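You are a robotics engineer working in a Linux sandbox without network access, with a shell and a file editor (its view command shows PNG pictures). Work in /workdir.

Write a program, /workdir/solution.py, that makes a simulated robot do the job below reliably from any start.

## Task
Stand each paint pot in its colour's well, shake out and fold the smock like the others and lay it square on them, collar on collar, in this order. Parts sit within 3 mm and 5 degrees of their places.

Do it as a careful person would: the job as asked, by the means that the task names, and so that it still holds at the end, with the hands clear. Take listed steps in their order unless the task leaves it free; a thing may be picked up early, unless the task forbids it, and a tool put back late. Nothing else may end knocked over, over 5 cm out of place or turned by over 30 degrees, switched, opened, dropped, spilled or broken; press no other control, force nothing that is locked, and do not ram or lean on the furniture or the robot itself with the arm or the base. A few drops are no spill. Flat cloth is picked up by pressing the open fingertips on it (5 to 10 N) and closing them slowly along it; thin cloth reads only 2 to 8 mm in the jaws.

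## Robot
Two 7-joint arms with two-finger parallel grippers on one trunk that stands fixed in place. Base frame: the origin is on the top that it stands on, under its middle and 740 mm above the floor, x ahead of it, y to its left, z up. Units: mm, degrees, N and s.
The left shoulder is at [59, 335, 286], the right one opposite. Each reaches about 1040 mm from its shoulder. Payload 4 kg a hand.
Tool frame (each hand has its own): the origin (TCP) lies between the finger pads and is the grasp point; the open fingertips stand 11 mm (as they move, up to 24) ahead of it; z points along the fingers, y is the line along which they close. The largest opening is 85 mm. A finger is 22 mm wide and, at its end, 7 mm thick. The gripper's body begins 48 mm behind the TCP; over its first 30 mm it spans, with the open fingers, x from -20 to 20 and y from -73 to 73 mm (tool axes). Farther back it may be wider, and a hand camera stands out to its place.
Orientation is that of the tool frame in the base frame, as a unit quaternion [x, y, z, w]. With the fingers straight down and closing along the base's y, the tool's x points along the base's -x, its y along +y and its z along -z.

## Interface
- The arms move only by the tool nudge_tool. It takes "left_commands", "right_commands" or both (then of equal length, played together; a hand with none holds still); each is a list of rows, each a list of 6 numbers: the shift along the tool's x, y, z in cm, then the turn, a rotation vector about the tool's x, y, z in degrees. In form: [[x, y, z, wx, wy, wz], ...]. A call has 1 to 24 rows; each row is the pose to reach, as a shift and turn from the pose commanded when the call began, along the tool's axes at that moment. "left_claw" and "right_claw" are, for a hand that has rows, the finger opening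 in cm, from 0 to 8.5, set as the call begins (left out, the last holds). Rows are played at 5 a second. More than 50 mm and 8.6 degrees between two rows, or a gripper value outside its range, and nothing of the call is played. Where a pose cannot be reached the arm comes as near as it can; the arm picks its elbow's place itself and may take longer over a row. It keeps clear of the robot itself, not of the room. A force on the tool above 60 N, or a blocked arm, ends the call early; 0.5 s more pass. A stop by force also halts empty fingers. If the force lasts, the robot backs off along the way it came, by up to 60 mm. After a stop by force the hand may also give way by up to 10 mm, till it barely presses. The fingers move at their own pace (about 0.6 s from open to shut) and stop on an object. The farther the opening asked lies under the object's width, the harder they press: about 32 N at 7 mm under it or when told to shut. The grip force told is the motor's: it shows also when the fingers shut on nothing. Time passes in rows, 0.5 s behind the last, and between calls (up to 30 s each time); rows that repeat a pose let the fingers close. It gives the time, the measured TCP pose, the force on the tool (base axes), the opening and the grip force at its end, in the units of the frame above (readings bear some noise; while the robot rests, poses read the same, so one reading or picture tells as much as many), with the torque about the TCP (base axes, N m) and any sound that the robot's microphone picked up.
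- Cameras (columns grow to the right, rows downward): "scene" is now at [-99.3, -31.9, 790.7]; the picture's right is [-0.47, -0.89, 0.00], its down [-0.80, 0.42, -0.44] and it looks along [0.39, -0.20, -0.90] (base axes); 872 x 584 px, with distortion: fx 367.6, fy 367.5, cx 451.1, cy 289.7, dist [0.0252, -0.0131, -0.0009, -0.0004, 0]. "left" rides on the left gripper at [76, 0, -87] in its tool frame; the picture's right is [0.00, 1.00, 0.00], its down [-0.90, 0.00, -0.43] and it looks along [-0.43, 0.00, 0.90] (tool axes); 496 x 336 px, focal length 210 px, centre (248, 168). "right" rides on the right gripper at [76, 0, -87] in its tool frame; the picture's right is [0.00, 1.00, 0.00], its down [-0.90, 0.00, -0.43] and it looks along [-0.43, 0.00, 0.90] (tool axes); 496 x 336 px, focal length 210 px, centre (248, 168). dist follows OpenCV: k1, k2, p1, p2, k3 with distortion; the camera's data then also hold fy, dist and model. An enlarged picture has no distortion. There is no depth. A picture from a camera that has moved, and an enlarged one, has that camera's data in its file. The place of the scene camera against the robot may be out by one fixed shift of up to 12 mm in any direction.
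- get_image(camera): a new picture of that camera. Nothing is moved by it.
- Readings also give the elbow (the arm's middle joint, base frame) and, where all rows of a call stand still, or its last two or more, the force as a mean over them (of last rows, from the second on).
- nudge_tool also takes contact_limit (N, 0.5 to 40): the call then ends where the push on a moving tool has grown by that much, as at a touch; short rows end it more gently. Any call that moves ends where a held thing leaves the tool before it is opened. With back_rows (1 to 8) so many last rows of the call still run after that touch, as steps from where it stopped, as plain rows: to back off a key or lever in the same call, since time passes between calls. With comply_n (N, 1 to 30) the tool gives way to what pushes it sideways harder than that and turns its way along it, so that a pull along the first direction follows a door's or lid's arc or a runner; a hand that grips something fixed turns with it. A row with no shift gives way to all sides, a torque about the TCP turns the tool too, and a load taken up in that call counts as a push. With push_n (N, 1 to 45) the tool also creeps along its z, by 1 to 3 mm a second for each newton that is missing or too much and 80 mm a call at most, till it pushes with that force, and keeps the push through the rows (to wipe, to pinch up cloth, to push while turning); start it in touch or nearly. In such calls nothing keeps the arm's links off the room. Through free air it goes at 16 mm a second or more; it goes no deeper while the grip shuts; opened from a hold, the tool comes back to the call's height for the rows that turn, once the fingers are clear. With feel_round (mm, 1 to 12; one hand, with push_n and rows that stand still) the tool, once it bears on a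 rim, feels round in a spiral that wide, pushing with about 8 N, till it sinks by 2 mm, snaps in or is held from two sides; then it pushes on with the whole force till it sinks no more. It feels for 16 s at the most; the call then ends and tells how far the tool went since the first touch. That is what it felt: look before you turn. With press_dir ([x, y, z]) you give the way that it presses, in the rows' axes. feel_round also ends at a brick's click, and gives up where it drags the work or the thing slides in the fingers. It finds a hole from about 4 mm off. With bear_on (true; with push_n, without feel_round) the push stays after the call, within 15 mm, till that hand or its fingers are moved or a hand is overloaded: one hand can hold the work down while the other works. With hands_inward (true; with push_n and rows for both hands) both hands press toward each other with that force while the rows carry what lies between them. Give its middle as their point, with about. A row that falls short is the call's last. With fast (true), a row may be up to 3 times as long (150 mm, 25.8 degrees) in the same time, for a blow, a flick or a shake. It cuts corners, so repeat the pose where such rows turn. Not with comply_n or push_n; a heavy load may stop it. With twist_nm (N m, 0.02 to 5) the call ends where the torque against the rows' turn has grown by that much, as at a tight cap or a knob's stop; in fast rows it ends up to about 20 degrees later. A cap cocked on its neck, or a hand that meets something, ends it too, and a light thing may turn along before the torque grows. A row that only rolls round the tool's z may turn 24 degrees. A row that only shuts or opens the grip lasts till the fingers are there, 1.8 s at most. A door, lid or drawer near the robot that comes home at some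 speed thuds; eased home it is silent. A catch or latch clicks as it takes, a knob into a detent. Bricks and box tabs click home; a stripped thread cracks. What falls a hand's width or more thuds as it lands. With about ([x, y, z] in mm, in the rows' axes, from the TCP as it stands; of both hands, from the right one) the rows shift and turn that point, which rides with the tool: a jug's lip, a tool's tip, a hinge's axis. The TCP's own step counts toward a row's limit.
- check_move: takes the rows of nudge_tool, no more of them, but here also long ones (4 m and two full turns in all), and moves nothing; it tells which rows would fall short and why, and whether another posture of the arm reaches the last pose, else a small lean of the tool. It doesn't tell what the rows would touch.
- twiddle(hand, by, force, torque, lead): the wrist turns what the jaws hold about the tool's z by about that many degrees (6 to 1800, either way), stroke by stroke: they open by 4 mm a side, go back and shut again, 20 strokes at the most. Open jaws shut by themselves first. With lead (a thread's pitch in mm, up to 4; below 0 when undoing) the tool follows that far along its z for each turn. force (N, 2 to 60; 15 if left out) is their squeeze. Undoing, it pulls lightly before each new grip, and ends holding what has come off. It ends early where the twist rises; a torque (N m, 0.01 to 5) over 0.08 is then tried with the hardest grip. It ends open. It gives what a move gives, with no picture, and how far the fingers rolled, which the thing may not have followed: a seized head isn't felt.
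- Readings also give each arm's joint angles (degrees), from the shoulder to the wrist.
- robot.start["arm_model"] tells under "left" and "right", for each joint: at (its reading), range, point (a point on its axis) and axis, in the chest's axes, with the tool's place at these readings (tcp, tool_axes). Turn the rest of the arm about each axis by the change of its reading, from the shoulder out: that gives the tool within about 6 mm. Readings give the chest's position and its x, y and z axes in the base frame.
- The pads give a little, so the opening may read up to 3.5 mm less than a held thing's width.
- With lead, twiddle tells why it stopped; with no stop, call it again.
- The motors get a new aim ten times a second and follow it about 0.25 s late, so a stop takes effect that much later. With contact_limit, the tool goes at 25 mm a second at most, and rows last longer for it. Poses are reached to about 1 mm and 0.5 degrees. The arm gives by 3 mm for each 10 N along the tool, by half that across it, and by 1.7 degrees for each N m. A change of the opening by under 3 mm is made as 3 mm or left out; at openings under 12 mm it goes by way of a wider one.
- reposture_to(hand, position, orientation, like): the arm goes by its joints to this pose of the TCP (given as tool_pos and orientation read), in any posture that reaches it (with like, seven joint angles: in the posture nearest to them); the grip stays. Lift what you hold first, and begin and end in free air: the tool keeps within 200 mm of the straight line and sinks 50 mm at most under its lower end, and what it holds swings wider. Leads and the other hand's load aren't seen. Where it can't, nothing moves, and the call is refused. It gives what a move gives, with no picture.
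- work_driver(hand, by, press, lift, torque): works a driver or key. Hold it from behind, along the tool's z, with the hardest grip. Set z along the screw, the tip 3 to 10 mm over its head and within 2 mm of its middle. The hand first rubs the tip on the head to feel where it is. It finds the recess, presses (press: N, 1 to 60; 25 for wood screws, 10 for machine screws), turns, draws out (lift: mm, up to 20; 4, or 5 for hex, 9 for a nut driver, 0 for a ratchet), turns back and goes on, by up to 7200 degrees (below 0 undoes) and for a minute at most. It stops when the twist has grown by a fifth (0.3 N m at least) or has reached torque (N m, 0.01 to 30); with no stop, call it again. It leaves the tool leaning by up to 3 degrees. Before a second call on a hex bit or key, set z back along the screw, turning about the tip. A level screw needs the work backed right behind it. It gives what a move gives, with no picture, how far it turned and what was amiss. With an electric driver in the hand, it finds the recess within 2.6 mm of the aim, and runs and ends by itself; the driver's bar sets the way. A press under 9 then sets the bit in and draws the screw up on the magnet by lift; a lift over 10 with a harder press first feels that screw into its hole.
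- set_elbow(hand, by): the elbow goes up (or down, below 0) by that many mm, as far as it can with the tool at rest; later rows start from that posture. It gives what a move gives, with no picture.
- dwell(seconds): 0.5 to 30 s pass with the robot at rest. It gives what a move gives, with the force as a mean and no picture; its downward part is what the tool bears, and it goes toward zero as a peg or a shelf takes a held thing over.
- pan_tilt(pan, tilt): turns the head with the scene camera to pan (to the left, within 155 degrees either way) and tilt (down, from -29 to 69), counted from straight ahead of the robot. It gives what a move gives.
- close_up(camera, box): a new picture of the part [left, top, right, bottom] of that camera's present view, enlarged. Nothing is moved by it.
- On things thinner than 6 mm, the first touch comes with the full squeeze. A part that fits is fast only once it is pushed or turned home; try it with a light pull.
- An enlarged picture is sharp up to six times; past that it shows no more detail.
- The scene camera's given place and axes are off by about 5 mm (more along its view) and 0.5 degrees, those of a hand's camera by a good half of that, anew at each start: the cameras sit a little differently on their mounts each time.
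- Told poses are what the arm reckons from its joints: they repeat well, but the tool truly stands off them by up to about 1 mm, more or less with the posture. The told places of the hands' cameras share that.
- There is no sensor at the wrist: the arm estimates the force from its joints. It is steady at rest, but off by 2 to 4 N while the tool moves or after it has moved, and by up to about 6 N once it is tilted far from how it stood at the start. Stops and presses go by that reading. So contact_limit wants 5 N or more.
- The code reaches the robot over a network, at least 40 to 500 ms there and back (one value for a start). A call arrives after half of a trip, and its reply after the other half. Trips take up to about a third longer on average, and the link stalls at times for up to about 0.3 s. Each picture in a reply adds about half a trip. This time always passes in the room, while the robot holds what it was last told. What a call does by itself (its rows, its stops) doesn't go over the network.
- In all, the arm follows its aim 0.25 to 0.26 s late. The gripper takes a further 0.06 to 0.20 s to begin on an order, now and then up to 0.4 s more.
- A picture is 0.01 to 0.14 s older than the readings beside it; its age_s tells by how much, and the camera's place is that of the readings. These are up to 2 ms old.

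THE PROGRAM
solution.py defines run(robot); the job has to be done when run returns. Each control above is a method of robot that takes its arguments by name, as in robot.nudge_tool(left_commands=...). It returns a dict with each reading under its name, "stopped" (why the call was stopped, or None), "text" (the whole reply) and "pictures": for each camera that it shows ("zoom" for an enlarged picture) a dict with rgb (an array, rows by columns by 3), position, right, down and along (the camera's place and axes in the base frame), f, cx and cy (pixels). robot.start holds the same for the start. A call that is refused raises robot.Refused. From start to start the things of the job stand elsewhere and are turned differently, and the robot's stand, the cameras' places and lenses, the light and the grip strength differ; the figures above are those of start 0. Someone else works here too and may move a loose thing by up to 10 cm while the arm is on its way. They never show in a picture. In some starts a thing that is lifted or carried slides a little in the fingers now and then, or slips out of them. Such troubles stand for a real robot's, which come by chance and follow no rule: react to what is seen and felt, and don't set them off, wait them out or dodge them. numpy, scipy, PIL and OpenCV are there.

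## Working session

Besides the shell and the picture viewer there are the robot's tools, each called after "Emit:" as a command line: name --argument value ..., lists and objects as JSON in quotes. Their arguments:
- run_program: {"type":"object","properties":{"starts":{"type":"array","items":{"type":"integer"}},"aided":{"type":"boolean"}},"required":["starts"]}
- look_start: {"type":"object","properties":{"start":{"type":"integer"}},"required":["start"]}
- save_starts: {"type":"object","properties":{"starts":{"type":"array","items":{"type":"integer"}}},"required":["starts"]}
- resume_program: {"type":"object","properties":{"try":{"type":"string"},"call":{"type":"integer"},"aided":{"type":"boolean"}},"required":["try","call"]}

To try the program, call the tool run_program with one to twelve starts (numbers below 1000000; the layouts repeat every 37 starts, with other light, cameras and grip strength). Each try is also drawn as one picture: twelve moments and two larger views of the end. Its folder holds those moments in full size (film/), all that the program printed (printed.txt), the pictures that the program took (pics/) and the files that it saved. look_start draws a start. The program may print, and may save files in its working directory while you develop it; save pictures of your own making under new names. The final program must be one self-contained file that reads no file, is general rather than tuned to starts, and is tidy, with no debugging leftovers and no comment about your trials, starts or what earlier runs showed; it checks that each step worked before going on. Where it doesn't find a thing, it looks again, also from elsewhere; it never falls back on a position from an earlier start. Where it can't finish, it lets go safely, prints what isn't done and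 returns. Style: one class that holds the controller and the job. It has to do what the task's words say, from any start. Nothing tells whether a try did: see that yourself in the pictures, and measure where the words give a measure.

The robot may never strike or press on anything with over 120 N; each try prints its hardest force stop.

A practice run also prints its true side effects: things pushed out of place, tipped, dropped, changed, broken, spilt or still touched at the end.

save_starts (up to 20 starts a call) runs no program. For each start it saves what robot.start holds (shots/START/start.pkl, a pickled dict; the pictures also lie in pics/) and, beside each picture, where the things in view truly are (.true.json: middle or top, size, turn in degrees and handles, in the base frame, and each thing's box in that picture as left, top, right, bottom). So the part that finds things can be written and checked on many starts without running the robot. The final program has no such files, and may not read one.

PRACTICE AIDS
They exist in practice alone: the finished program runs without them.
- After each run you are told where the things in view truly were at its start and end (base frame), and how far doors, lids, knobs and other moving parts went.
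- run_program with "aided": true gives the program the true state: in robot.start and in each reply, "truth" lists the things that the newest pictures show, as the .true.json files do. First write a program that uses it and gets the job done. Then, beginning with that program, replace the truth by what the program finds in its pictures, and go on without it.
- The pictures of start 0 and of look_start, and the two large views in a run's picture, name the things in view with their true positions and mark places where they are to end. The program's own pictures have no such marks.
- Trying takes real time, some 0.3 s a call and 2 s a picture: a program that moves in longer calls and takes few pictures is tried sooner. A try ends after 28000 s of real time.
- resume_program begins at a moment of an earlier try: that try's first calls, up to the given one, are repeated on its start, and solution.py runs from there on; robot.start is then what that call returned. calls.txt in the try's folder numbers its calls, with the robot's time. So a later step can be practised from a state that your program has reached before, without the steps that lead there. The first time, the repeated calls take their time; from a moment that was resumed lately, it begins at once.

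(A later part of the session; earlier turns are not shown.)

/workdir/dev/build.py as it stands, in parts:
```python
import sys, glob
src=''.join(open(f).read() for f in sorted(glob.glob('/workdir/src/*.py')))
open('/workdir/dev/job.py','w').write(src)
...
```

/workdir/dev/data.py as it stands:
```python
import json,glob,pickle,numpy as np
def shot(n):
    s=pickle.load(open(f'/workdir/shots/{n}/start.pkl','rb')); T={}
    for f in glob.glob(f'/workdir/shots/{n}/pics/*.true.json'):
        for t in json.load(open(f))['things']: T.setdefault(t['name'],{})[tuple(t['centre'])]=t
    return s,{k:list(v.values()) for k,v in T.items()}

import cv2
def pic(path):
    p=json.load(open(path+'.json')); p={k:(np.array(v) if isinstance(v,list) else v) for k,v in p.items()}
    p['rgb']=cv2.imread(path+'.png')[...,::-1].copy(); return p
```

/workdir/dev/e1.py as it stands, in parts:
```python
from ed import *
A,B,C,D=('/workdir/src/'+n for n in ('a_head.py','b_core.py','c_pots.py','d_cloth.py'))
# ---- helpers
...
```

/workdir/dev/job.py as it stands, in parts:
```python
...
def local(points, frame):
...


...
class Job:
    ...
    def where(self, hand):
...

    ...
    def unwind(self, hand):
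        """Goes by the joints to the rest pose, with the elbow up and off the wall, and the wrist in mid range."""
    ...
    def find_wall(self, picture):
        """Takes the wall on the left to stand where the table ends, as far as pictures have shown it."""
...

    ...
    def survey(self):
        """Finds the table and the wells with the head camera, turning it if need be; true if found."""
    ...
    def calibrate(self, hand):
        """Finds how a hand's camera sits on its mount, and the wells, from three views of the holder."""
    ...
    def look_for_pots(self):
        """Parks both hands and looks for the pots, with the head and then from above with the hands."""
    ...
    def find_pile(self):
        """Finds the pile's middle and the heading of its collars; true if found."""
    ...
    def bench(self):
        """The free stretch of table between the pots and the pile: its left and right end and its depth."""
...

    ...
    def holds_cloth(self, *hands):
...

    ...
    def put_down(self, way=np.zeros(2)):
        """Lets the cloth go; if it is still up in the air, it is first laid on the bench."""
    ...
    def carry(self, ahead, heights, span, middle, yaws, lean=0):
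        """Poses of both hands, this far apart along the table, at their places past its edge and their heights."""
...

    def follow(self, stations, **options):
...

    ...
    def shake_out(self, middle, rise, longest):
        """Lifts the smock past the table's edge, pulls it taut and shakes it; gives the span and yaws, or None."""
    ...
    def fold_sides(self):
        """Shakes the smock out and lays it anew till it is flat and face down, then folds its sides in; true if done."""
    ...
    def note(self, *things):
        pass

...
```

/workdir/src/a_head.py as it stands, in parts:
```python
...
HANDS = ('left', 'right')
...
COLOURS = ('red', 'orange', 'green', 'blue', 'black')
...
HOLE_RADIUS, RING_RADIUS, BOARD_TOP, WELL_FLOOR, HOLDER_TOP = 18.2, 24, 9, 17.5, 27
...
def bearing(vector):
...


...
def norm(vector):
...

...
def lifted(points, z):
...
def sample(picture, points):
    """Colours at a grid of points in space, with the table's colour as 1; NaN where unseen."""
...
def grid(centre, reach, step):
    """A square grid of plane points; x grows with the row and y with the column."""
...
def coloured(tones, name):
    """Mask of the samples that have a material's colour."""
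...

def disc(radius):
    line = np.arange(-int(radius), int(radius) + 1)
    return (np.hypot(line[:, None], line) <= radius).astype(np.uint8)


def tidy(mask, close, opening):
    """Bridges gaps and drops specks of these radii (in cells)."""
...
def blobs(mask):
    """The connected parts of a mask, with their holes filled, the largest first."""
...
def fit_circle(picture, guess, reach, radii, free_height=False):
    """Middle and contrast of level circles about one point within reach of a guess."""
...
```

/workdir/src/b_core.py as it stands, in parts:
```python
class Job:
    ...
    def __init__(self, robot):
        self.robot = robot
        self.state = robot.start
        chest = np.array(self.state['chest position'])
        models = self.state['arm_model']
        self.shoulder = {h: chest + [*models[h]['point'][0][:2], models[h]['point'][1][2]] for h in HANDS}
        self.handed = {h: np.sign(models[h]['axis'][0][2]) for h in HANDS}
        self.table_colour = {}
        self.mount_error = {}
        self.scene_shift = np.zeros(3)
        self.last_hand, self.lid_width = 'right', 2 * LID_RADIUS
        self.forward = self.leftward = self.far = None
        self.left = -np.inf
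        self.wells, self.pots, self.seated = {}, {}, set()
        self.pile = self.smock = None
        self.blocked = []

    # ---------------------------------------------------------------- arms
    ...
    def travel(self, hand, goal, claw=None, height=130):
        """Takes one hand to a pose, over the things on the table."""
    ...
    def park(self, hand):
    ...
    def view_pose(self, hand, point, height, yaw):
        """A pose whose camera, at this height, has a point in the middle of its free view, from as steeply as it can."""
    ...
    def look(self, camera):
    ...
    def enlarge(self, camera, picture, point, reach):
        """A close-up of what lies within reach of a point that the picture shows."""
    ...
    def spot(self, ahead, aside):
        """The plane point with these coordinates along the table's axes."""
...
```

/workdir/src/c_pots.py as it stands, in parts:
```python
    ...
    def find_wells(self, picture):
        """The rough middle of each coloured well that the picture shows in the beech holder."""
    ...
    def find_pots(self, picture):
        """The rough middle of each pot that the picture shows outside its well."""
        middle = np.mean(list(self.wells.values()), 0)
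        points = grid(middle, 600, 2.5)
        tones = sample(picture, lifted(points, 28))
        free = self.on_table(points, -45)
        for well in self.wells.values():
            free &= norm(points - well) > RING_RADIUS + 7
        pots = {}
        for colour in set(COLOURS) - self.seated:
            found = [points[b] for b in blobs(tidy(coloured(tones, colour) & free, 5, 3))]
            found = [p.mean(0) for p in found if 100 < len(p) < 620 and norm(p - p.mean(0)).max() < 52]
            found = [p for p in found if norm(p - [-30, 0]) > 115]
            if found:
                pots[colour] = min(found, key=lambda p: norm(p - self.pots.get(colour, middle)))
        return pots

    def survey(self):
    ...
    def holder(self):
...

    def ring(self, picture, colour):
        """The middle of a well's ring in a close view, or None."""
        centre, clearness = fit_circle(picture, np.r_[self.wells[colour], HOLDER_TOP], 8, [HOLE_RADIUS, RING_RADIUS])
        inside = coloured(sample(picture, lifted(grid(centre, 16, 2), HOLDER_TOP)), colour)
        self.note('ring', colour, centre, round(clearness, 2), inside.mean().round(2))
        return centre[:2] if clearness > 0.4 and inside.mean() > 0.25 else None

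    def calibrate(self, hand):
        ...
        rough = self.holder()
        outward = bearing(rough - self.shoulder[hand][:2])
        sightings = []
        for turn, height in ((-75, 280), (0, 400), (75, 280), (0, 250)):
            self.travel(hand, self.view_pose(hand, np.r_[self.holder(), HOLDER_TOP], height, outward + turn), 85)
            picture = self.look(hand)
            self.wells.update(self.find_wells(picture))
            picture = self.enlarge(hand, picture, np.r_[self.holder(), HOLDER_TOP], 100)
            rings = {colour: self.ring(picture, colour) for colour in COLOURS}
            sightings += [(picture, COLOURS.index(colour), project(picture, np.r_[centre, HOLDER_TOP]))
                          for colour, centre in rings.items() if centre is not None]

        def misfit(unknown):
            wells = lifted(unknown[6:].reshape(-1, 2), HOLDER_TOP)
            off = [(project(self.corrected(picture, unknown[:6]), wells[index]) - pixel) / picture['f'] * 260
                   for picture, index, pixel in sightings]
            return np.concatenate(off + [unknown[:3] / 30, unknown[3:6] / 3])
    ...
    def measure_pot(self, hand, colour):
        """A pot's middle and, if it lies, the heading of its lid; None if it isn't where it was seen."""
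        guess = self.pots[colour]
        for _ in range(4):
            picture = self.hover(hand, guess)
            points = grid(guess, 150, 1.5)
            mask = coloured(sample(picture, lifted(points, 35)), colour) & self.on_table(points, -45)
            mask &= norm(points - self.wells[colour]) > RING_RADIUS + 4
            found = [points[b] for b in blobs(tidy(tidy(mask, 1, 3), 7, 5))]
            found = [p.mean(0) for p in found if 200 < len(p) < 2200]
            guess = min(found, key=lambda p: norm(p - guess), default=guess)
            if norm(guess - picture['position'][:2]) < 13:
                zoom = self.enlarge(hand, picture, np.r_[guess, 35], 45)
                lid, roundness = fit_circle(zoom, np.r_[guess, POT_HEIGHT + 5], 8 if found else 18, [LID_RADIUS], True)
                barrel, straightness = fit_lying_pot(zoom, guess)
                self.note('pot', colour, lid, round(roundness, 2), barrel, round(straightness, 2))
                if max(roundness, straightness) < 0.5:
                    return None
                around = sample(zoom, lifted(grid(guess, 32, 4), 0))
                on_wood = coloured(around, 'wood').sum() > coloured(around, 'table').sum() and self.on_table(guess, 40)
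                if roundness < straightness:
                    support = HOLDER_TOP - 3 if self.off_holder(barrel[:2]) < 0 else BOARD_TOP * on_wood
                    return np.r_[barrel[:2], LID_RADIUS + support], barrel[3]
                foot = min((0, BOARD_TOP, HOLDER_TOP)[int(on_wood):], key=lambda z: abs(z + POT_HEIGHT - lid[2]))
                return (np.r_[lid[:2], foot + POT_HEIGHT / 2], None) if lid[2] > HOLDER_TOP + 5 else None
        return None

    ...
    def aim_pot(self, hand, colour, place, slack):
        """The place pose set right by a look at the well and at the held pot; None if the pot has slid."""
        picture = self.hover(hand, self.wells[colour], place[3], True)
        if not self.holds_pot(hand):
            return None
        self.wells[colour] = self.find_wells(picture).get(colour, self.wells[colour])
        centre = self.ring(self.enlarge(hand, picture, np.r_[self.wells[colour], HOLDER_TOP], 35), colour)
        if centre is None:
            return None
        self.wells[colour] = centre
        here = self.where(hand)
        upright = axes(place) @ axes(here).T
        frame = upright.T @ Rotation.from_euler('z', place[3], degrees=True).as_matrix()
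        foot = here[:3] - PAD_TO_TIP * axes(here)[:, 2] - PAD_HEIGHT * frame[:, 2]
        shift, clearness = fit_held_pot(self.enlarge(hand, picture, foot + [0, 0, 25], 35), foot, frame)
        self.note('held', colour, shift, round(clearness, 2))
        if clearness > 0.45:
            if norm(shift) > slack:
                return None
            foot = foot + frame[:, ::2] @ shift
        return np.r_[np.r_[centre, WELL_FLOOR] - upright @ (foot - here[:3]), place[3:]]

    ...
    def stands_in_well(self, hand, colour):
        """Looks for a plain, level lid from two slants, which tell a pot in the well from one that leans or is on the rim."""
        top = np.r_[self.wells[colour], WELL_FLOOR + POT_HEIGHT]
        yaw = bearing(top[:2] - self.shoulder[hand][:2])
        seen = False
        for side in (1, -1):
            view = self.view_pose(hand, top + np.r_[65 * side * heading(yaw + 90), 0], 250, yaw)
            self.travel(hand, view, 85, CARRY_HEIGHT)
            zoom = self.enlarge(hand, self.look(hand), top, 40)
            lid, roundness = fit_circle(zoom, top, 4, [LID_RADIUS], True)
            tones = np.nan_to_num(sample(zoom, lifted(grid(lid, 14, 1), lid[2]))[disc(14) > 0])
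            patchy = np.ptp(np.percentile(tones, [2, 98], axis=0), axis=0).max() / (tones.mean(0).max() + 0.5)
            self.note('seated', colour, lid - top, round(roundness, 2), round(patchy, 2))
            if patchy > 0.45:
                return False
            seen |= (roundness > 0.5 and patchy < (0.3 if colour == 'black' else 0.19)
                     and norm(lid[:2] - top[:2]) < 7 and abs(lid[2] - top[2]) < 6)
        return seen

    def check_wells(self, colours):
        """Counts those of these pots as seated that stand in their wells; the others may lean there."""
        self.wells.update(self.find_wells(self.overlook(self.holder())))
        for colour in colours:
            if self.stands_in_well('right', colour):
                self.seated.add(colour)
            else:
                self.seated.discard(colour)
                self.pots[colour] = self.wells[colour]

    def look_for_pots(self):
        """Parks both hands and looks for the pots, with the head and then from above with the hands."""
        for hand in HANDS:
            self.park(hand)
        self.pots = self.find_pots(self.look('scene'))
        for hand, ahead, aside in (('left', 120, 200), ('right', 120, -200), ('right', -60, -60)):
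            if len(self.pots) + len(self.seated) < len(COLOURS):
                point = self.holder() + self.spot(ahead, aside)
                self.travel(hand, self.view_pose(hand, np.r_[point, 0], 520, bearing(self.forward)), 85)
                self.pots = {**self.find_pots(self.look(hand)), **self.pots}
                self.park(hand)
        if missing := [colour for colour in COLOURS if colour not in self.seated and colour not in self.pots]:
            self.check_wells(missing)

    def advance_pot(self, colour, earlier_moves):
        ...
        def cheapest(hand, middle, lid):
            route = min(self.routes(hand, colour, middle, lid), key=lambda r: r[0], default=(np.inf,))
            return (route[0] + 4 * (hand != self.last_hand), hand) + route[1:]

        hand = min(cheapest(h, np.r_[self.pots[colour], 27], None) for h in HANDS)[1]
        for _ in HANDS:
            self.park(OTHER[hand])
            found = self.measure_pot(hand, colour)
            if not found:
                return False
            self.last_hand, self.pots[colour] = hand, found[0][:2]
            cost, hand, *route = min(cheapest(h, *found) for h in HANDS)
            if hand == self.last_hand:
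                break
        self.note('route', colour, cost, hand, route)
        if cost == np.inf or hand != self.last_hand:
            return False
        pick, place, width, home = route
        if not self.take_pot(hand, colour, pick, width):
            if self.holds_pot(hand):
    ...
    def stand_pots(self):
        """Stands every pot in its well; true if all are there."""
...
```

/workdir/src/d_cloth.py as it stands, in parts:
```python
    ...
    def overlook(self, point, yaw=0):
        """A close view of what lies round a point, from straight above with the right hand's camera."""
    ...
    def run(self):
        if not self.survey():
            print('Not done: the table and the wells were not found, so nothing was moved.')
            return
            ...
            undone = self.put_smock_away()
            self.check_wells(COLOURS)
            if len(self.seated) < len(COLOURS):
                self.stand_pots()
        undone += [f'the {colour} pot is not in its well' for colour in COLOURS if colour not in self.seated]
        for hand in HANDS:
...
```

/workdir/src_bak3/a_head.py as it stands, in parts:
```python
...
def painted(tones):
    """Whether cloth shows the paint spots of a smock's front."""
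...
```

```bash
cd /workdir && awk '/NOTE overhang/{c++} c>=1' runs/043_start33/log.txt | cut -c1-200 | grep -vE "get_image" | sed -e 's/real=[0-9.]*\/[0-9]*//' -e 's/ q=.*//' | head -150
```

```text
NOTE overhang [19.4  4.7 25.6  0.3] neck [ 46. 109.] 6.1 [  6.6   1.   25.  -19.   -6.8]
[328] nudge_tool   t=673.9  
      R n=1 [ 338.5 -341.4  442.4  -89.8    0.1   -5.3] w=85.1 F=[1.3, 1.3, -0.4]
[329] set_elbow   t=675.5  hand=right by=250
      R n=0 [ 338.5 -341.5  442.5  -89.8    0.1   -5.3] w=85.1 F=[0.6, 1.7, -0.7]
[330] nudge_tool   t=681.2  right_claw=8.5
      R n=24 [ 340.2 -228.6  170.4   90.1    0.1   -7.7] w=85.1 F=[-1.2, 0.8, -0.3]
[331] nudge_tool   t=682.2  right_claw=8.5
      R n=1 [ 339.3 -230.2  130.4   89.9   -0.2   -7.8] w=85.1 F=[-1.1, 1.4, -1.5]
[332] nudge_tool   t=687.4  contact_limit=15
      R n=5 [ 341.  -231.2   21.    89.8    0.2   -8.2] w=85.1 F=[-0.3, -0.2, -0.1]
[333] nudge_tool   t=689.4  contact_limit=10
      R n=4 [ 339.4 -230.1   -9.1   89.8   -0.2   -7.8] w=85.1 F=[0.0, -2.2, -0.5]
[334] nudge_tool   t=695.0  
      R n=24 [ 342.7 -609.9   -7.7   83.1   -1.    -7.9] w=85.1 F=[0.2, 2.2, 0.2]
[335] nudge_tool   t=697.2  
      R n=7 [ 331.7 -719.4   -8.3   76.6   -1.9   -7.8] w=85.1 F=[0.2, 1.6, 0.2]
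[336] nudge_tool   t=699.0  
      R n=5 [ 340.9 -688.8  169.8   76.7   -1.6   -8.3] w=85.1 F=[-0.2, 0.5, -0.5]
[337] set_elbow   t=701.1  hand=right by=250
      R n=0 [ 340.4 -689.5  170.2   76.6   -1.7   -8.2] w=85.1 F=[0.0, -0.2, 1.2]
[338] nudge_tool   t=706.7  right_claw=8.5
      R n=24 [ 299.8 -798.4  439.6  -89.8    0.8   -6.8] w=85.1 F=[0.2, 0.9, 1.1]
[340] reposture_to   t=714.7  hand=right
      R n=0 [ 430.9 -527.1  330.   -28.     0.    -0. ] w=85.1 F=[-0.1, 0.6, 0.0]
[341] nudge_tool   t=718.1  right_claw=8.5
      R n=9 [ 277.5 -810.6  443.7  -89.8    0.1   -5.1] w=85.1 F=[0.4, 1.7, 0.1]
NOTE pile [ 300.4 -835.7  160.6] (229.97869873046875, 235.47023010253906)
[343] nudge_tool   t=720.8  right_claw=8.5
      R n=7 [  -0.8 -808.7  442.4  -90.1    0.1   -4.9] w=85.1 F=[-2.3, 0.3, 1.2]
[345] nudge_tool   t=724.7  right_claw=8.5
      R n=13 [ 324.6 -722.5  442.8    0.1    4.8   -0.1] w=85.1 F=[-1.9, 2.3, 1.4]
[347] nudge_tool   t=728.6  right_claw=8.5
      R n=13 [ 193.8 -865.   435.1  -90.3    1.2  -10.5] w=85.1 F=[-0.5, 1.4, 0.7]
[349] nudge_tool   t=732.6  right_claw=8.5
      R n=13 [ 251.3 -454.4  444.3   -0.     3.4    0.8] w=85.1 F=[-1.4, 0.1, 2.3]
[351] reposture_to   t=736.7  hand=right
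      R n=0 [ 430.9 -526.7  330.   -27.9    0.2   -0.1] w=85.1 F=[1.2, 0.2, -0.2]
[352] nudge_tool   t=739.5  right_claw=8.5
      R n=10 [ 208.8 -880.6  437.1  -90.2    1.   -10.6] w=85.1 F=[0.0, -0.1, -1.9]
[354] nudge_tool   t=744.0  right_claw=8.5
      R n=12 [ -74.1 -471.7  449.6  -90.1    5.1    1.2] w=85.1 F=[-1.7, 0.9, 0.4]
[356] reposture_to   t=748.4  hand=right
      R n=0 [ 430.8 -526.8  329.9  -28.    -0.1    0. ] w=85.1 F=[-3.3, 2.6, 1.3]
[357] nudge_tool   t=751.0  right_claw=8.5
      R n=9 [ 329.1 -186.1  443.1    0.2    5.2   -0.2] w=85.1 F=[-0.3, -0.3, 0.0]
NOTE pinch {'right': array([ 262.7, -822.4,   66. ,  250.6,   -0. ,   -0. ])}
[359] reposture_to   t=754.6  hand=right
      R n=0 [ 431.5 -526.6  330.7  -27.9   -0.2    0.1] w=85.1 F=[-0.3, 1.1, 0.3]
[360] nudge_tool   t=759.2  right_claw=4.5
      R n=13 [ 263.9 -822.5   86.9 -109.3    0.3    0.1] w=45.2 F=[-0.4, 3.9, 1.2]
[361] nudge_tool   t=760.8  contact_limit=10
      R n=3 [ 262.3 -821.8   65.5 -109.6   -0.1   -0.1] w=45.2 F=[-0.9, 2.2, 0.4]
[362] nudge_tool   t=762.2  push_n=7
      R n=3 [ 262.5 -822.3   57.4 -109.8   -0.    -0.2] w=45.2 F=[1.4, 2.2, 1.8]
[363] nudge_tool   t=763.6  push_n=7
      R n=3 [ 262.5 -822.3   53.8 -109.8    0.    -0.3] w=45.2 F=[-0.2, 1.3, 3.4]
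[364] nudge_tool   t=765.0  push_n=7
      R n=3 [ 262.6 -822.9   52.7 -109.8    0.1   -0.2] w=45.6 F=[-0.9, 1.6, 6.5]
[365] nudge_tool   t=771.0  right_claw=0.0 push_n=7
      R n=2 [ 263.6 -823.6   54.7 -109.7    0.    -0.4] w=6.8 F=[0.6, 2.2, 8.0]
[366] nudge_tool   t=776.9  
      R n=24 [ 506.8 -505.7  617.   -21.5   28.5  -10.8] w=6.1 F=[-2.5, 1.8, 0.5]
[367] nudge_tool   t=780.0  
      R n=11 [ 383.5 -147.5  597.7  -29.6   19.2   10.8] w=4.4 F=[-0.4, 1.0, -0.2]
[368] nudge_tool   t=784.5  
      R n=18 [ 321.7 -667.4  200.1  -90.1   -0.4   -0.1] w=4.4 F=[-1.1, 1.3, -0.5]
[369] nudge_tool   t=788.7  left_claw=8.5
      L n=13 [ 322.5 -255.5  330.4  -90.1    2.3  -11.1] w=84.7 F=[0.7, 0.2, -2.3]
[371] reposture_to   t=792.7  hand=left
      L n=0 [476.5 272.7 330.1  -7.9  -0.1  -0.1] w=84.7 F=[0.2, 1.2, -0.3]
[372] nudge_tool   t=796.5  
      R n=14 [ 154.8 -441.4   70.   -90.2  -11.5   13.7] w=4.4 F=[-2.0, 0.7, 1.6]
[373] nudge_tool   t=798.8  right_claw=3.0
      R n=2 [ 154.1 -441.7   70.   -90.2  -11.6   13.6] w=30.4 F=[-1.3, 1.1, 1.1]
[374] nudge_tool   t=800.5  
      R n=5 [ 155.1 -442.2  179.3  -90.2  -11.5   13.4] w=30.4 F=[0.3, -0.5, -0.6]
[375] nudge_tool   t=804.4  right_claw=8.5
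      R n=14 [ 263.4 -450.5  444.2    0.1    2.9    1.1] w=85.1 F=[0.2, 1.2, 1.6]
[377] reposture_to   t=807.4  hand=right
      R n=0 [ 431.4 -526.9  329.4  -27.8   -0.1    0. ] w=85.1 F=[-0.4, 0.9, 1.2]
[378] nudge_tool   t=809.6  right_claw=8.5
      R n=6 [ 211.5 -445.   449.4   -0.3    0.2    2.9] w=85.1 F=[-0.3, 0.4, -0.2]
[380] nudge_tool   t=811.1  
      R n=1 [ 212.1 -445.4  449.3   -0.5    0.1    3. ] w=85.1 F=[-0.3, 0.3, -0.2]
NOTE fit [ 309.6 -731.5  125.2] [ 167.1 -145. ] misfit 10.8 hem 1 neck -17 area 289 [ 5.8 63.9 90.6 50.3 -5.5] True False
NOTE pinch {'right': array([ 262.9, -360.5,    7. ,   43.5,  -11.6,  -11. ])}
[381] reposture_to   t=814.4  hand=right
      R n=0 [ 431.6 -526.6  329.6  -27.8   -0.1    0.2] w=85.1 F=[-0.2, 1.6, -0.5]
[382] nudge_tool   t=818.4  right_claw=4.5
      R n=14 [ 262.8 -361.6   28.8   43.3  -11.6  -11.3] w=45.2 F=[-1.1, 3.1, 0.4]
[383] nudge_tool   t=820.1  contact_limit=10
      R n=3 [ 263.5 -360.9    7.    43.8  -11.8  -10.9] w=45.2 F=[-0.5, -0.3, 0.5]
[384] nudge_tool   t=821.5  push_n=7
      R n=3 [ 262.5 -361.5    3.5   43.8  -11.6  -11.1] w=45.6 F=[2.5, 2.7, 4.8]
[385] nudge_tool   t=823.7  right_claw=0.0 push_n=7
      R n=2 [ 262.6 -361.6    6.5   43.5  -11.3  -11.2] w=7.6 F=[1.6, -1.3, 6.3]
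[386] nudge_tool   t=829.4  
      R n=24 [ 435.9 -378.3  616.6   -7.4   23.3   -2.8] w=6.8 F=[1.0, 2.3, 0.2]
[387] nudge_tool   t=832.0  
      R n=9 [ 382.9 -146.7  599.6  -29.6   19.1   10.8] w=6.8 F=[1.4, 1.7, -0.8]
[388] nudge_tool   t=837.1  
      R n=18 [ 323.7 -665.7  200.8  -90.3    0.     0. ] w=6.1 F=[-1.5, 2.0, 0.8]
[389] nudge_tool   t=841.4  left_claw=8.5
      L n=13 [ 322.9 -255.8  326.   -90.     2.6  -10.4] w=84.7 F=[-0.3, 1.5, -0.7]
[391] reposture_to   t=844.8  hand=left
      L n=0 [476.7 274.  330.   -7.8   0.3  -0. ] w=84.7 F=[1.3, 0.4, 0.3]
[392] nudge_tool   t=849.1  
      R n=14 [ 154.6 -443.2   68.7  -89.9  -11.8   13.7] w=6.1 F=[-2.8, 0.6, 1.1]
[393] nudge_tool   t=850.7  right_claw=3.0
      R n=2 [ 154.7 -443.1   68.7  -89.9  -11.8   13.7] w=30.0 F=[-2.8, 0.3, 1.6]
[394] nudge_tool   t=852.7  
      R n=5 [ 154.6 -443.   178.3  -89.9  -11.7   13.7] w=30.0 F=[-0.8, 1.8, 2.5]
[395] nudge_tool   t=856.5  right_claw=8.5
      R n=14 [ 262.9 -450.1  444.8   -0.2    3.1    0.9] w=85.1 F=[1.9, 1.2, 0.4]
[397] nudge_tool   t=858.0  
      R n=1 [ 262.7 -450.1  444.8   -0.5    3.1    0.9] w=85.1 F=[1.9, 1.1, 0.4]
NOTE fit [  61.4 -661.1   72.8] [-182.1 -188. ] misfit 12.3 hem -25 neck 58 area 327 [  7.3  90.3  16.4 116.4  -1.4] True False
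NOTE pinch {'right': array([ 128.3, -443.6,    7. ,   -5. ,  -31.9,    2.8])}
[398] reposture_to   t=861.9  hand=right
      R n=0 [ 430.4 -526.8  330.5  -28.     0.1   -0.1] w=85.1 F=[-1.3, 2.1, -0.2]
[399] nudge_tool   t=865.8  right_claw=4.5
      R n=13 [ 128.  -442.9   29.7   -4.8  -31.9    2.8] w=45.2 F=[-0.2, 0.9, 0.6]
[400] nudge_tool   t=867.8 stopped in row 3 (right hand): the force on the tool changed by as much as was asked; the commanded pose now lies on the row's line, as far along as the tool go
      R n=3 [ 127.8 -443.    12.2   -4.7  -32.1    3.2] w=45.6 F=[2.5, -0.3, 6.1]
   SHORT {'right': array([ 128.3, -443.6,    7. ,   -5. ,  -31.9,    2.8])}
[401] nudge_tool   t=869.2  push_n=7
      R n=3 [ 127.8 -443.2   12.2   -4.7  -32.1    3.2] w=45.6 F=[2.0, 1.3, 6.5]
[402] nudge_tool   t=871.7  right_claw=0.0 push_n=7
      R n=2 [ 126.4 -443.1   14.4   -4.8  -32.3    3. ] w=7.2 F=[-0.5, 0.3, 10.3]
[403] nudge_tool   t=877.4  
      R n=24 [ 415.  -218.6  610.9   -2.6   22.4    6.2] w=6.8 F=[0.3, 1.5, 0.2]
[404] nudge_tool   t=879.2  
      R n=4 [ 384.7 -146.4  599.8  -30.    19.1   11. ] w=6.5 F=[-0.7, 0.6, 1.5]
[405] nudge_tool   t=883.7  
      R n=18 [ 325.2 -667.3  200.   -90.2    0.3    0.2] w=6.5 F=[-0.7, 1.0, -0.5]
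[406] nudge_tool   t=887.1  left_claw=8.5
      L n=13 [ 321.3 -256.2  326.5  -90.3    2.4  -10.4] w=84.7 F=[0.8, 1.0, -2.3]
[408] reposture_to   t=891.1  hand=left
      L n=0 [476.5 272.3 330.3  -7.6  -0.1   0.1] w=84.7 F=[0.3, 0.8, -0.4]
[409] nudge_tool   t=894.8  
      R n=14 [ 154.7 -441.7   69.6  -90.1  -11.2   13.8] w=6.1 F=[-0.3, 0.0, -0.5]
[410] nudge_tool   t=896.4  right_claw=3.0
      R n=2 [ 154.6 -441.6   70.2  -90.   -11.5   13.8] w=30.0 F=[0.0, 0.6, -1.1]
[411] nudge_tool   t=898.2  
      R n=5 [ 154.7 -442.9  179.7  -89.9  -11.4   13.7] w=30.0 F=[0.4, 0.1, -0.3]
[412] nudge_tool   t=901.8  right_claw=8.5
      R n=14 [ 263.6 -448.2  445.     0.     3.3    0.8] w=85.1 F=[-0.2, 1.4, -0.6]
[414] nudge_tool   t=903.3  
      R n=1 [ 263.1 -448.3  444.5   -0.2    3.2    0.9] w=85.1 F=[0.5, 0.8, -0.6]
```

```bash
cd /workdir/dev && python show.py 5 2000 '043_start0/*_smock' '043_start33/3[3-9]*_[st][ma]*' '043_start33/4*_[st][ma]*'
```

```text
(no output)
```

View /workdir/dev/v.jpg

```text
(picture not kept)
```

```bash
cd /workdir && cp -r src src_bak4 && cat dev/ed.py dev/build.py dev/res.py && python - <<'E'
import sys; sys.path.insert(0,'/workdir/dev')
import re
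def sub(path,a,b):
    s=open(path).read(); assert s.count(a)==1,(path,s.count(a),a); open(path,'w').write(s.replace(a,b))
A,B,C,D=('/workdir/src/'+n for n in ('a_head.py','b_core.py','c_pots.py','d_cloth.py'))
sub(A,'''def disc(radius):''','''def painted(tones, colour):
    """Whether samples of a pot show this colour and no other; glare may hide black."""
    return all((coloured(tones, name).mean() > 0.25) == (name == colour) for name in COLOURS if name != 'black')


def disc(radius):''')
sub(B,"        self.blocked = []\n","        self.blocked, self.mistaken = [], []\n")
sub(C,'''        """The rough middle of each pot that the picture shows outside its well."""
        middle = np.mean(list(self.wells.values()), 0)
        points = grid(middle, 600, 2.5)''','''        """The colour and rough middle of each thing outside the wells that may be a pot."""
        points = grid(self.holder(), 600, 2.5)''')
sub(C,'''        pots = {}
        for colour in set(COLOURS) - self.seated:
            found = [points[b] for b in blobs(tidy(coloured(tones, colour) & free, 5, 3))]
            found = [p.mean(0) for p in found if 100 < len(p) < 620 and norm(p - p.mean(0)).max() < 52]
            found = [p for p in found if norm(p - [-30, 0]) > 115]
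            if found:
                pots[colour] = min(found, key=lambda p: norm(p - self.pots.get(colour, middle)))
        return pots
''','''        pots = []
        for colour in set(COLOURS) - self.seated:
            found = [points[b] for b in blobs(tidy(coloured(tones, colour) & free, 5, 3))]
            found = [p.mean(0) for p in found if 100 < len(p) < 620 and norm(p - p.mean(0)).max() < 52]
            pots += [(colour, p) for p in found if norm(p - [-30, 0]) > 115]
        return pots

    def follow_holder(self, picture):
        """Takes the wells from a picture, in case the holder has been moved, as far as they keep their pattern."""
        seen = self.find_wells(picture)
        seen = {c: p for c, p in seen.items()
                if sum(abs(norm(p - q) - norm(self.wells[c] - self.wells[d])) < 14 for d, q in seen.items()) > 2}
        if seen:
            shift = np.median([p - self.wells[c] for c, p in seen.items()], 0)
            self.wells = {c: seen.get(c, p + shift) for c, p in self.wells.items()}
''')
sub(C,'''                if max(roundness, straightness) < 0.5:
                    return None
''','''                body = barrel[:3] if roundness < straightness else lid
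                if max(roundness, straightness) < 0.5 or not painted(sample(zoom, lifted(grid(body, 13, 1), body[2])), colour):
                    return None
''')
sub(C,'''        self.wells[colour] = self.find_wells(picture).get(colour, self.wells[colour])
        centre = self.ring(self.enlarge(hand, picture, np.r_[self.wells[colour], HOLDER_TOP], 35), colour)
        if centre is None:
            return None
        self.wells[colour] = centre
''','''        rough = self.find_wells(picture).get(colour, self.wells[colour])
        centre = self.ring(self.enlarge(hand, picture, np.r_[rough, HOLDER_TOP], 35), colour, rough)
        if centre is None:
            return None
        self.wells = {c: well + centre - self.wells[colour] for c, well in self.wells.items()}
''')
sub(C,'''    def ring(self, picture, colour):
        """The middle of a well's ring in a close view, or None."""
        centre, clearness = fit_circle(picture, np.r_[self.wells[colour], HOLDER_TOP], 8,''','''    def ring(self, picture, colour, guess):
        """The middle of a well's ring in a close view, or None."""
        centre, clearness = fit_circle(picture, np.r_[guess, HOLDER_TOP], 8,''')
sub(C,"rings = {colour: self.ring(picture, colour) for colour in COLOURS}","rings = {colour: self.ring(picture, colour, well) for colour, well in self.wells.items()}")
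sub(C,'''            if patchy > 0.45:
''','''            if patchy > 0.45 or not painted(tones, colour):
''')
sub(C,"        self.wells.update(self.find_wells(self.overlook(self.holder())))\n","        self.follow_holder(self.overlook(self.holder()))\n")
sub(C,'''        for hand in HANDS:
            self.park(hand)
        self.pots = self.find_pots(self.look('scene'))
        for hand, ahead, aside in (('left', 120, 200), ('right', 120, -200), ('right', -60, -60)):
            if len(self.pots) + len(self.seated) < len(COLOURS):
                point = self.holder() + self.spot(ahead, aside)
                self.travel(hand, self.view_pose(hand, np.r_[point, 0], 520, bearing(self.forward)), 85)
                self.pots = {**self.find_pots(self.look(hand)), **self.pots}
                self.park(hand)
        if missing := [colour for colour in COLOURS if colour not in self.seated and colour not in self.pots]:
            self.check_wells(missing)
''','''        def doubt(colour, point):
            return sum(c == colour and norm(point - p) < 30 for c, p in self.mistaken)

        def missing():
            return [c for c in COLOURS if c not in self.seated and all(doubt(*pot) for pot in seen if pot[0] == c)]

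        for hand in HANDS:
            self.park(hand)
        seen = self.find_pots(self.look('scene'))
        for hand, ahead, aside in (('left', 120, 200), ('right', 120, -200), ('right', -60, -60)):
            if missing():
                point = self.holder() + self.spot(ahead, aside)
                self.travel(hand, self.view_pose(hand, np.r_[point, 0], 520, bearing(self.forward)), 85)
                seen += self.find_pots(self.look(hand))
                self.park(hand)
        if missing():
            seen += [(colour, self.wells[colour]) for colour in self.check_wells(missing())]
        seen.sort(key=lambda pot: (doubt(*pot), norm(pot[1] - self.pots.get(pot[0], self.holder()))), reverse=True)
        self.pots = {colour: point for colour, point in seen if colour not in self.seated}
''')
sub(C,'''        """Counts those of these pots as seated that stand in their wells; the others may lean there."""''','''        """Counts those of these pots as seated that stand in their wells, and gives the others."""''')
sub(C,'''                self.seated.discard(colour)
                self.pots[colour] = self.wells[colour]
''','''                self.seated.discard(colour)
        return [colour for colour in colours if colour not in self.seated]
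''')
sub(C,'''            if not found:
                return False
            self.last_hand,''','''            if not found:
                self.mistaken.append((colour, self.pots[colour]))
                return False
            self.last_hand,''')
sub(D,'''            self.check_wells(COLOURS)
            if len(self.seated) < len(COLOURS):
                self.stand_pots()
''','''            if self.check_wells(COLOURS):
                self.stand_pots()
''')
E
grep -n "self.wells\[colour\] = self.wells" src/c_pots.py
```

```text
def sub(path, pairs):
    s=open(path).read()
    for a,b in pairs:
        assert s.count(a)==1,(path,a,s.count(a))
        s=s.replace(a,b)
    open(path,'w').write(s)
def between(path, a, b, new):
    s=open(path).read(); i=s.index(a); k=s.index(b,i) if b else len(s)
    open(path,'w').write(s[:i]+new+s[k:])
import sys, glob
src=''.join(open(f).read() for f in sorted(glob.glob('/workdir/src/*.py')))
open('/workdir/dev/job.py','w').write(src)
if len(sys.argv)>1:
    if sys.argv[1]=='final': open('/workdir/solution.py','w').write(src)
    else: open('/workdir/solution.py','w').write(src+'\n'+open('/workdir/dev/trace.py').read()+open('/workdir/dev/res.py').read()+'\n'+open(sys.argv[1]).read())
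import glob
def resumed(robot):
    j = Traced(robot)
    best = (1e9, None)
    for f in glob.glob('/workdir/runs/*/memo_*.pkl'):
        if int(f.split('/')[3][:3]) < 29: continue
        near = [g for g in glob.glob(f.rsplit('/', 1)[0] + '/[0-9]*.pkl') if abs(int(g.rsplit('/', 1)[1][:3]) - int(f[-7:-4])) <= 1]
        m = pickle.load(open(f, 'rb'))
        s = m.get('at') or (pickle.load(open(near[-1], 'rb'))['state'] if near else None)
        if s is None: continue
        d = sum(norm(np.subtract(s[h + '_tool_pos'], robot.start[h + '_tool_pos'])) for h in HANDS) + abs(s['t'] - robot.start['t'])
        best = min(best, (d, f))
    j.recall(best[1]); log('MEMO', best)
    return j
def watch(j, target, frm=-100, dist=330, lean=65):
    """puts the left hand where its camera sees the target from the side"""
    d = np.r_[heading(frm) * np.sin(np.radians(lean)), -np.cos(np.radians(lean))]
    tip = np.array(target, float) - d * dist + [0, 0, 0]
    j.travel('left', pose(tip, max(tip[2], 90), frm, heading(frm) * lean), 85, 200)
def snap(j, name, target=None, reach=170, cam='left'):
    p = j.call('get_image', camera=cam)['pictures'][cam]
    if target is not None:
        c = project(p, np.array(target, float)); r = reach * p['f'] / norm(np.array(target) - p['position'])
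        h, w = p['rgb'].shape[:2]
        box = [max(0, c[0] - r * 1.3), max(0, c[1] - r * .9), min(w, c[0] + r * 1.3), min(h, c[1] + r * .9)]
        if box[2] - box[0] > 20 and box[3] - box[1] > 20:
            p = j.call('close_up', camera=cam, box=[int(x) for x in box])['pictures']['zoom']
    p['rgb'] = cv2.resize(p['rgb'], (496, int(496 * p['rgb'].shape[0] / p['rgb'].shape[1])))
    j.keep(name, p, raw=True)
def tell(j, what):
    t = [t for t in j.truth or [] if 'smock' in t['name']]
    log('TRUTH', what, t)
def final(j):
    j.keep('final', j.overlook(j.pile[:2], -90), centre=j.pile[:2], z=70, reach=180); tell(j, 'final')
288:        self.wells[colour] = self.wells[colour] + (self.where(hand) - goal)[:2]
```

```bash
cd /workdir && cat > dev/x6.py <<'E'
class Lays(Traced):
    def lay_side(self, frame):
        left, right, depth = self.bench()
        rng = np.random.default_rng(int(self.state['t'] * 10))
        tilt, slack, more = rng.choice([-12, 0, 12, 24]), rng.choice([4, 16, 28]), rng.choice([20, 36, 52])
        lat = abs(local(self.where('right')[:2], frame)[0])
        rise = np.array([0, lat - 138 + tilt])
        self.note('variant', tilt, slack, more, round(lat))
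        middle = np.clip(right + 251, left - 205, left - 183)
        held = self.shake_out(middle, rise, 370)
        if held:
            span, yaws = held[0] - slack, held[1]
            fold = max(-355, -depth)
            self.follow([self.carry(40, 230 + rise, span, middle, yaws), self.carry(-170, 200 + rise, span, middle, yaws),
                         self.carry(fold, 95 + 1.3 * rise, span, middle, yaws)], step=35)
            span = held[0] - 16
            landing = fold + 38 + rise + [more, -1.6 * tilt]
            self.follow([self.carry(fold, 48 + rise, span, middle, yaws, -5),
                         self.carry(landing - 15, 32 + (rise + [more, 0]) / 3, span, middle, yaws, -28),
                         self.carry(landing, 18, span, middle, yaws, -35)], step=18)
            self.smock = self.spot(self.far + fold + 150, middle - 40)
        taut = bool(held) and held[0] > 349 and self.holds_cloth(*HANDS)
        self.put_down(self.forward)
        self.lays += 1
        return False
    lays = 0
    def memo(s):
        super().memo()
        if time.time() - s.t0 > 1500 or s.lays >= 8: raise Late()
class Late(Exception): pass
def run(robot):
    j = Lays(robot)
    j.survey()
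    for h in HANDS: j.unwind(h)
    j.find_wall(j.look('left'))
    j.calibrate('right')
    j.look_for_pots()
    j.find_pile()
    try: j.fold_sides()
    except Late: print('enough')
E
python dev/build.py dev/x6.py && python dev/lint.py dev/job.py; cd dev && timeout 500 python t_mock.py 3 | tail -5
```

```text
unused globals {'Job'}
missing attrs set()
unused methods {'run', '__init__'}
long lines [457, 458, 908, 1169, 1185, 1186, 1262, 1433, 1471, 1533, 1581]
start 3 holder [282.  15.] pile [ 404. -736. -173.]
    pile [ 404. -736. -173.]
    pile [ 404. -250. -180.]
    pile [ 404. -736. -173.]
```

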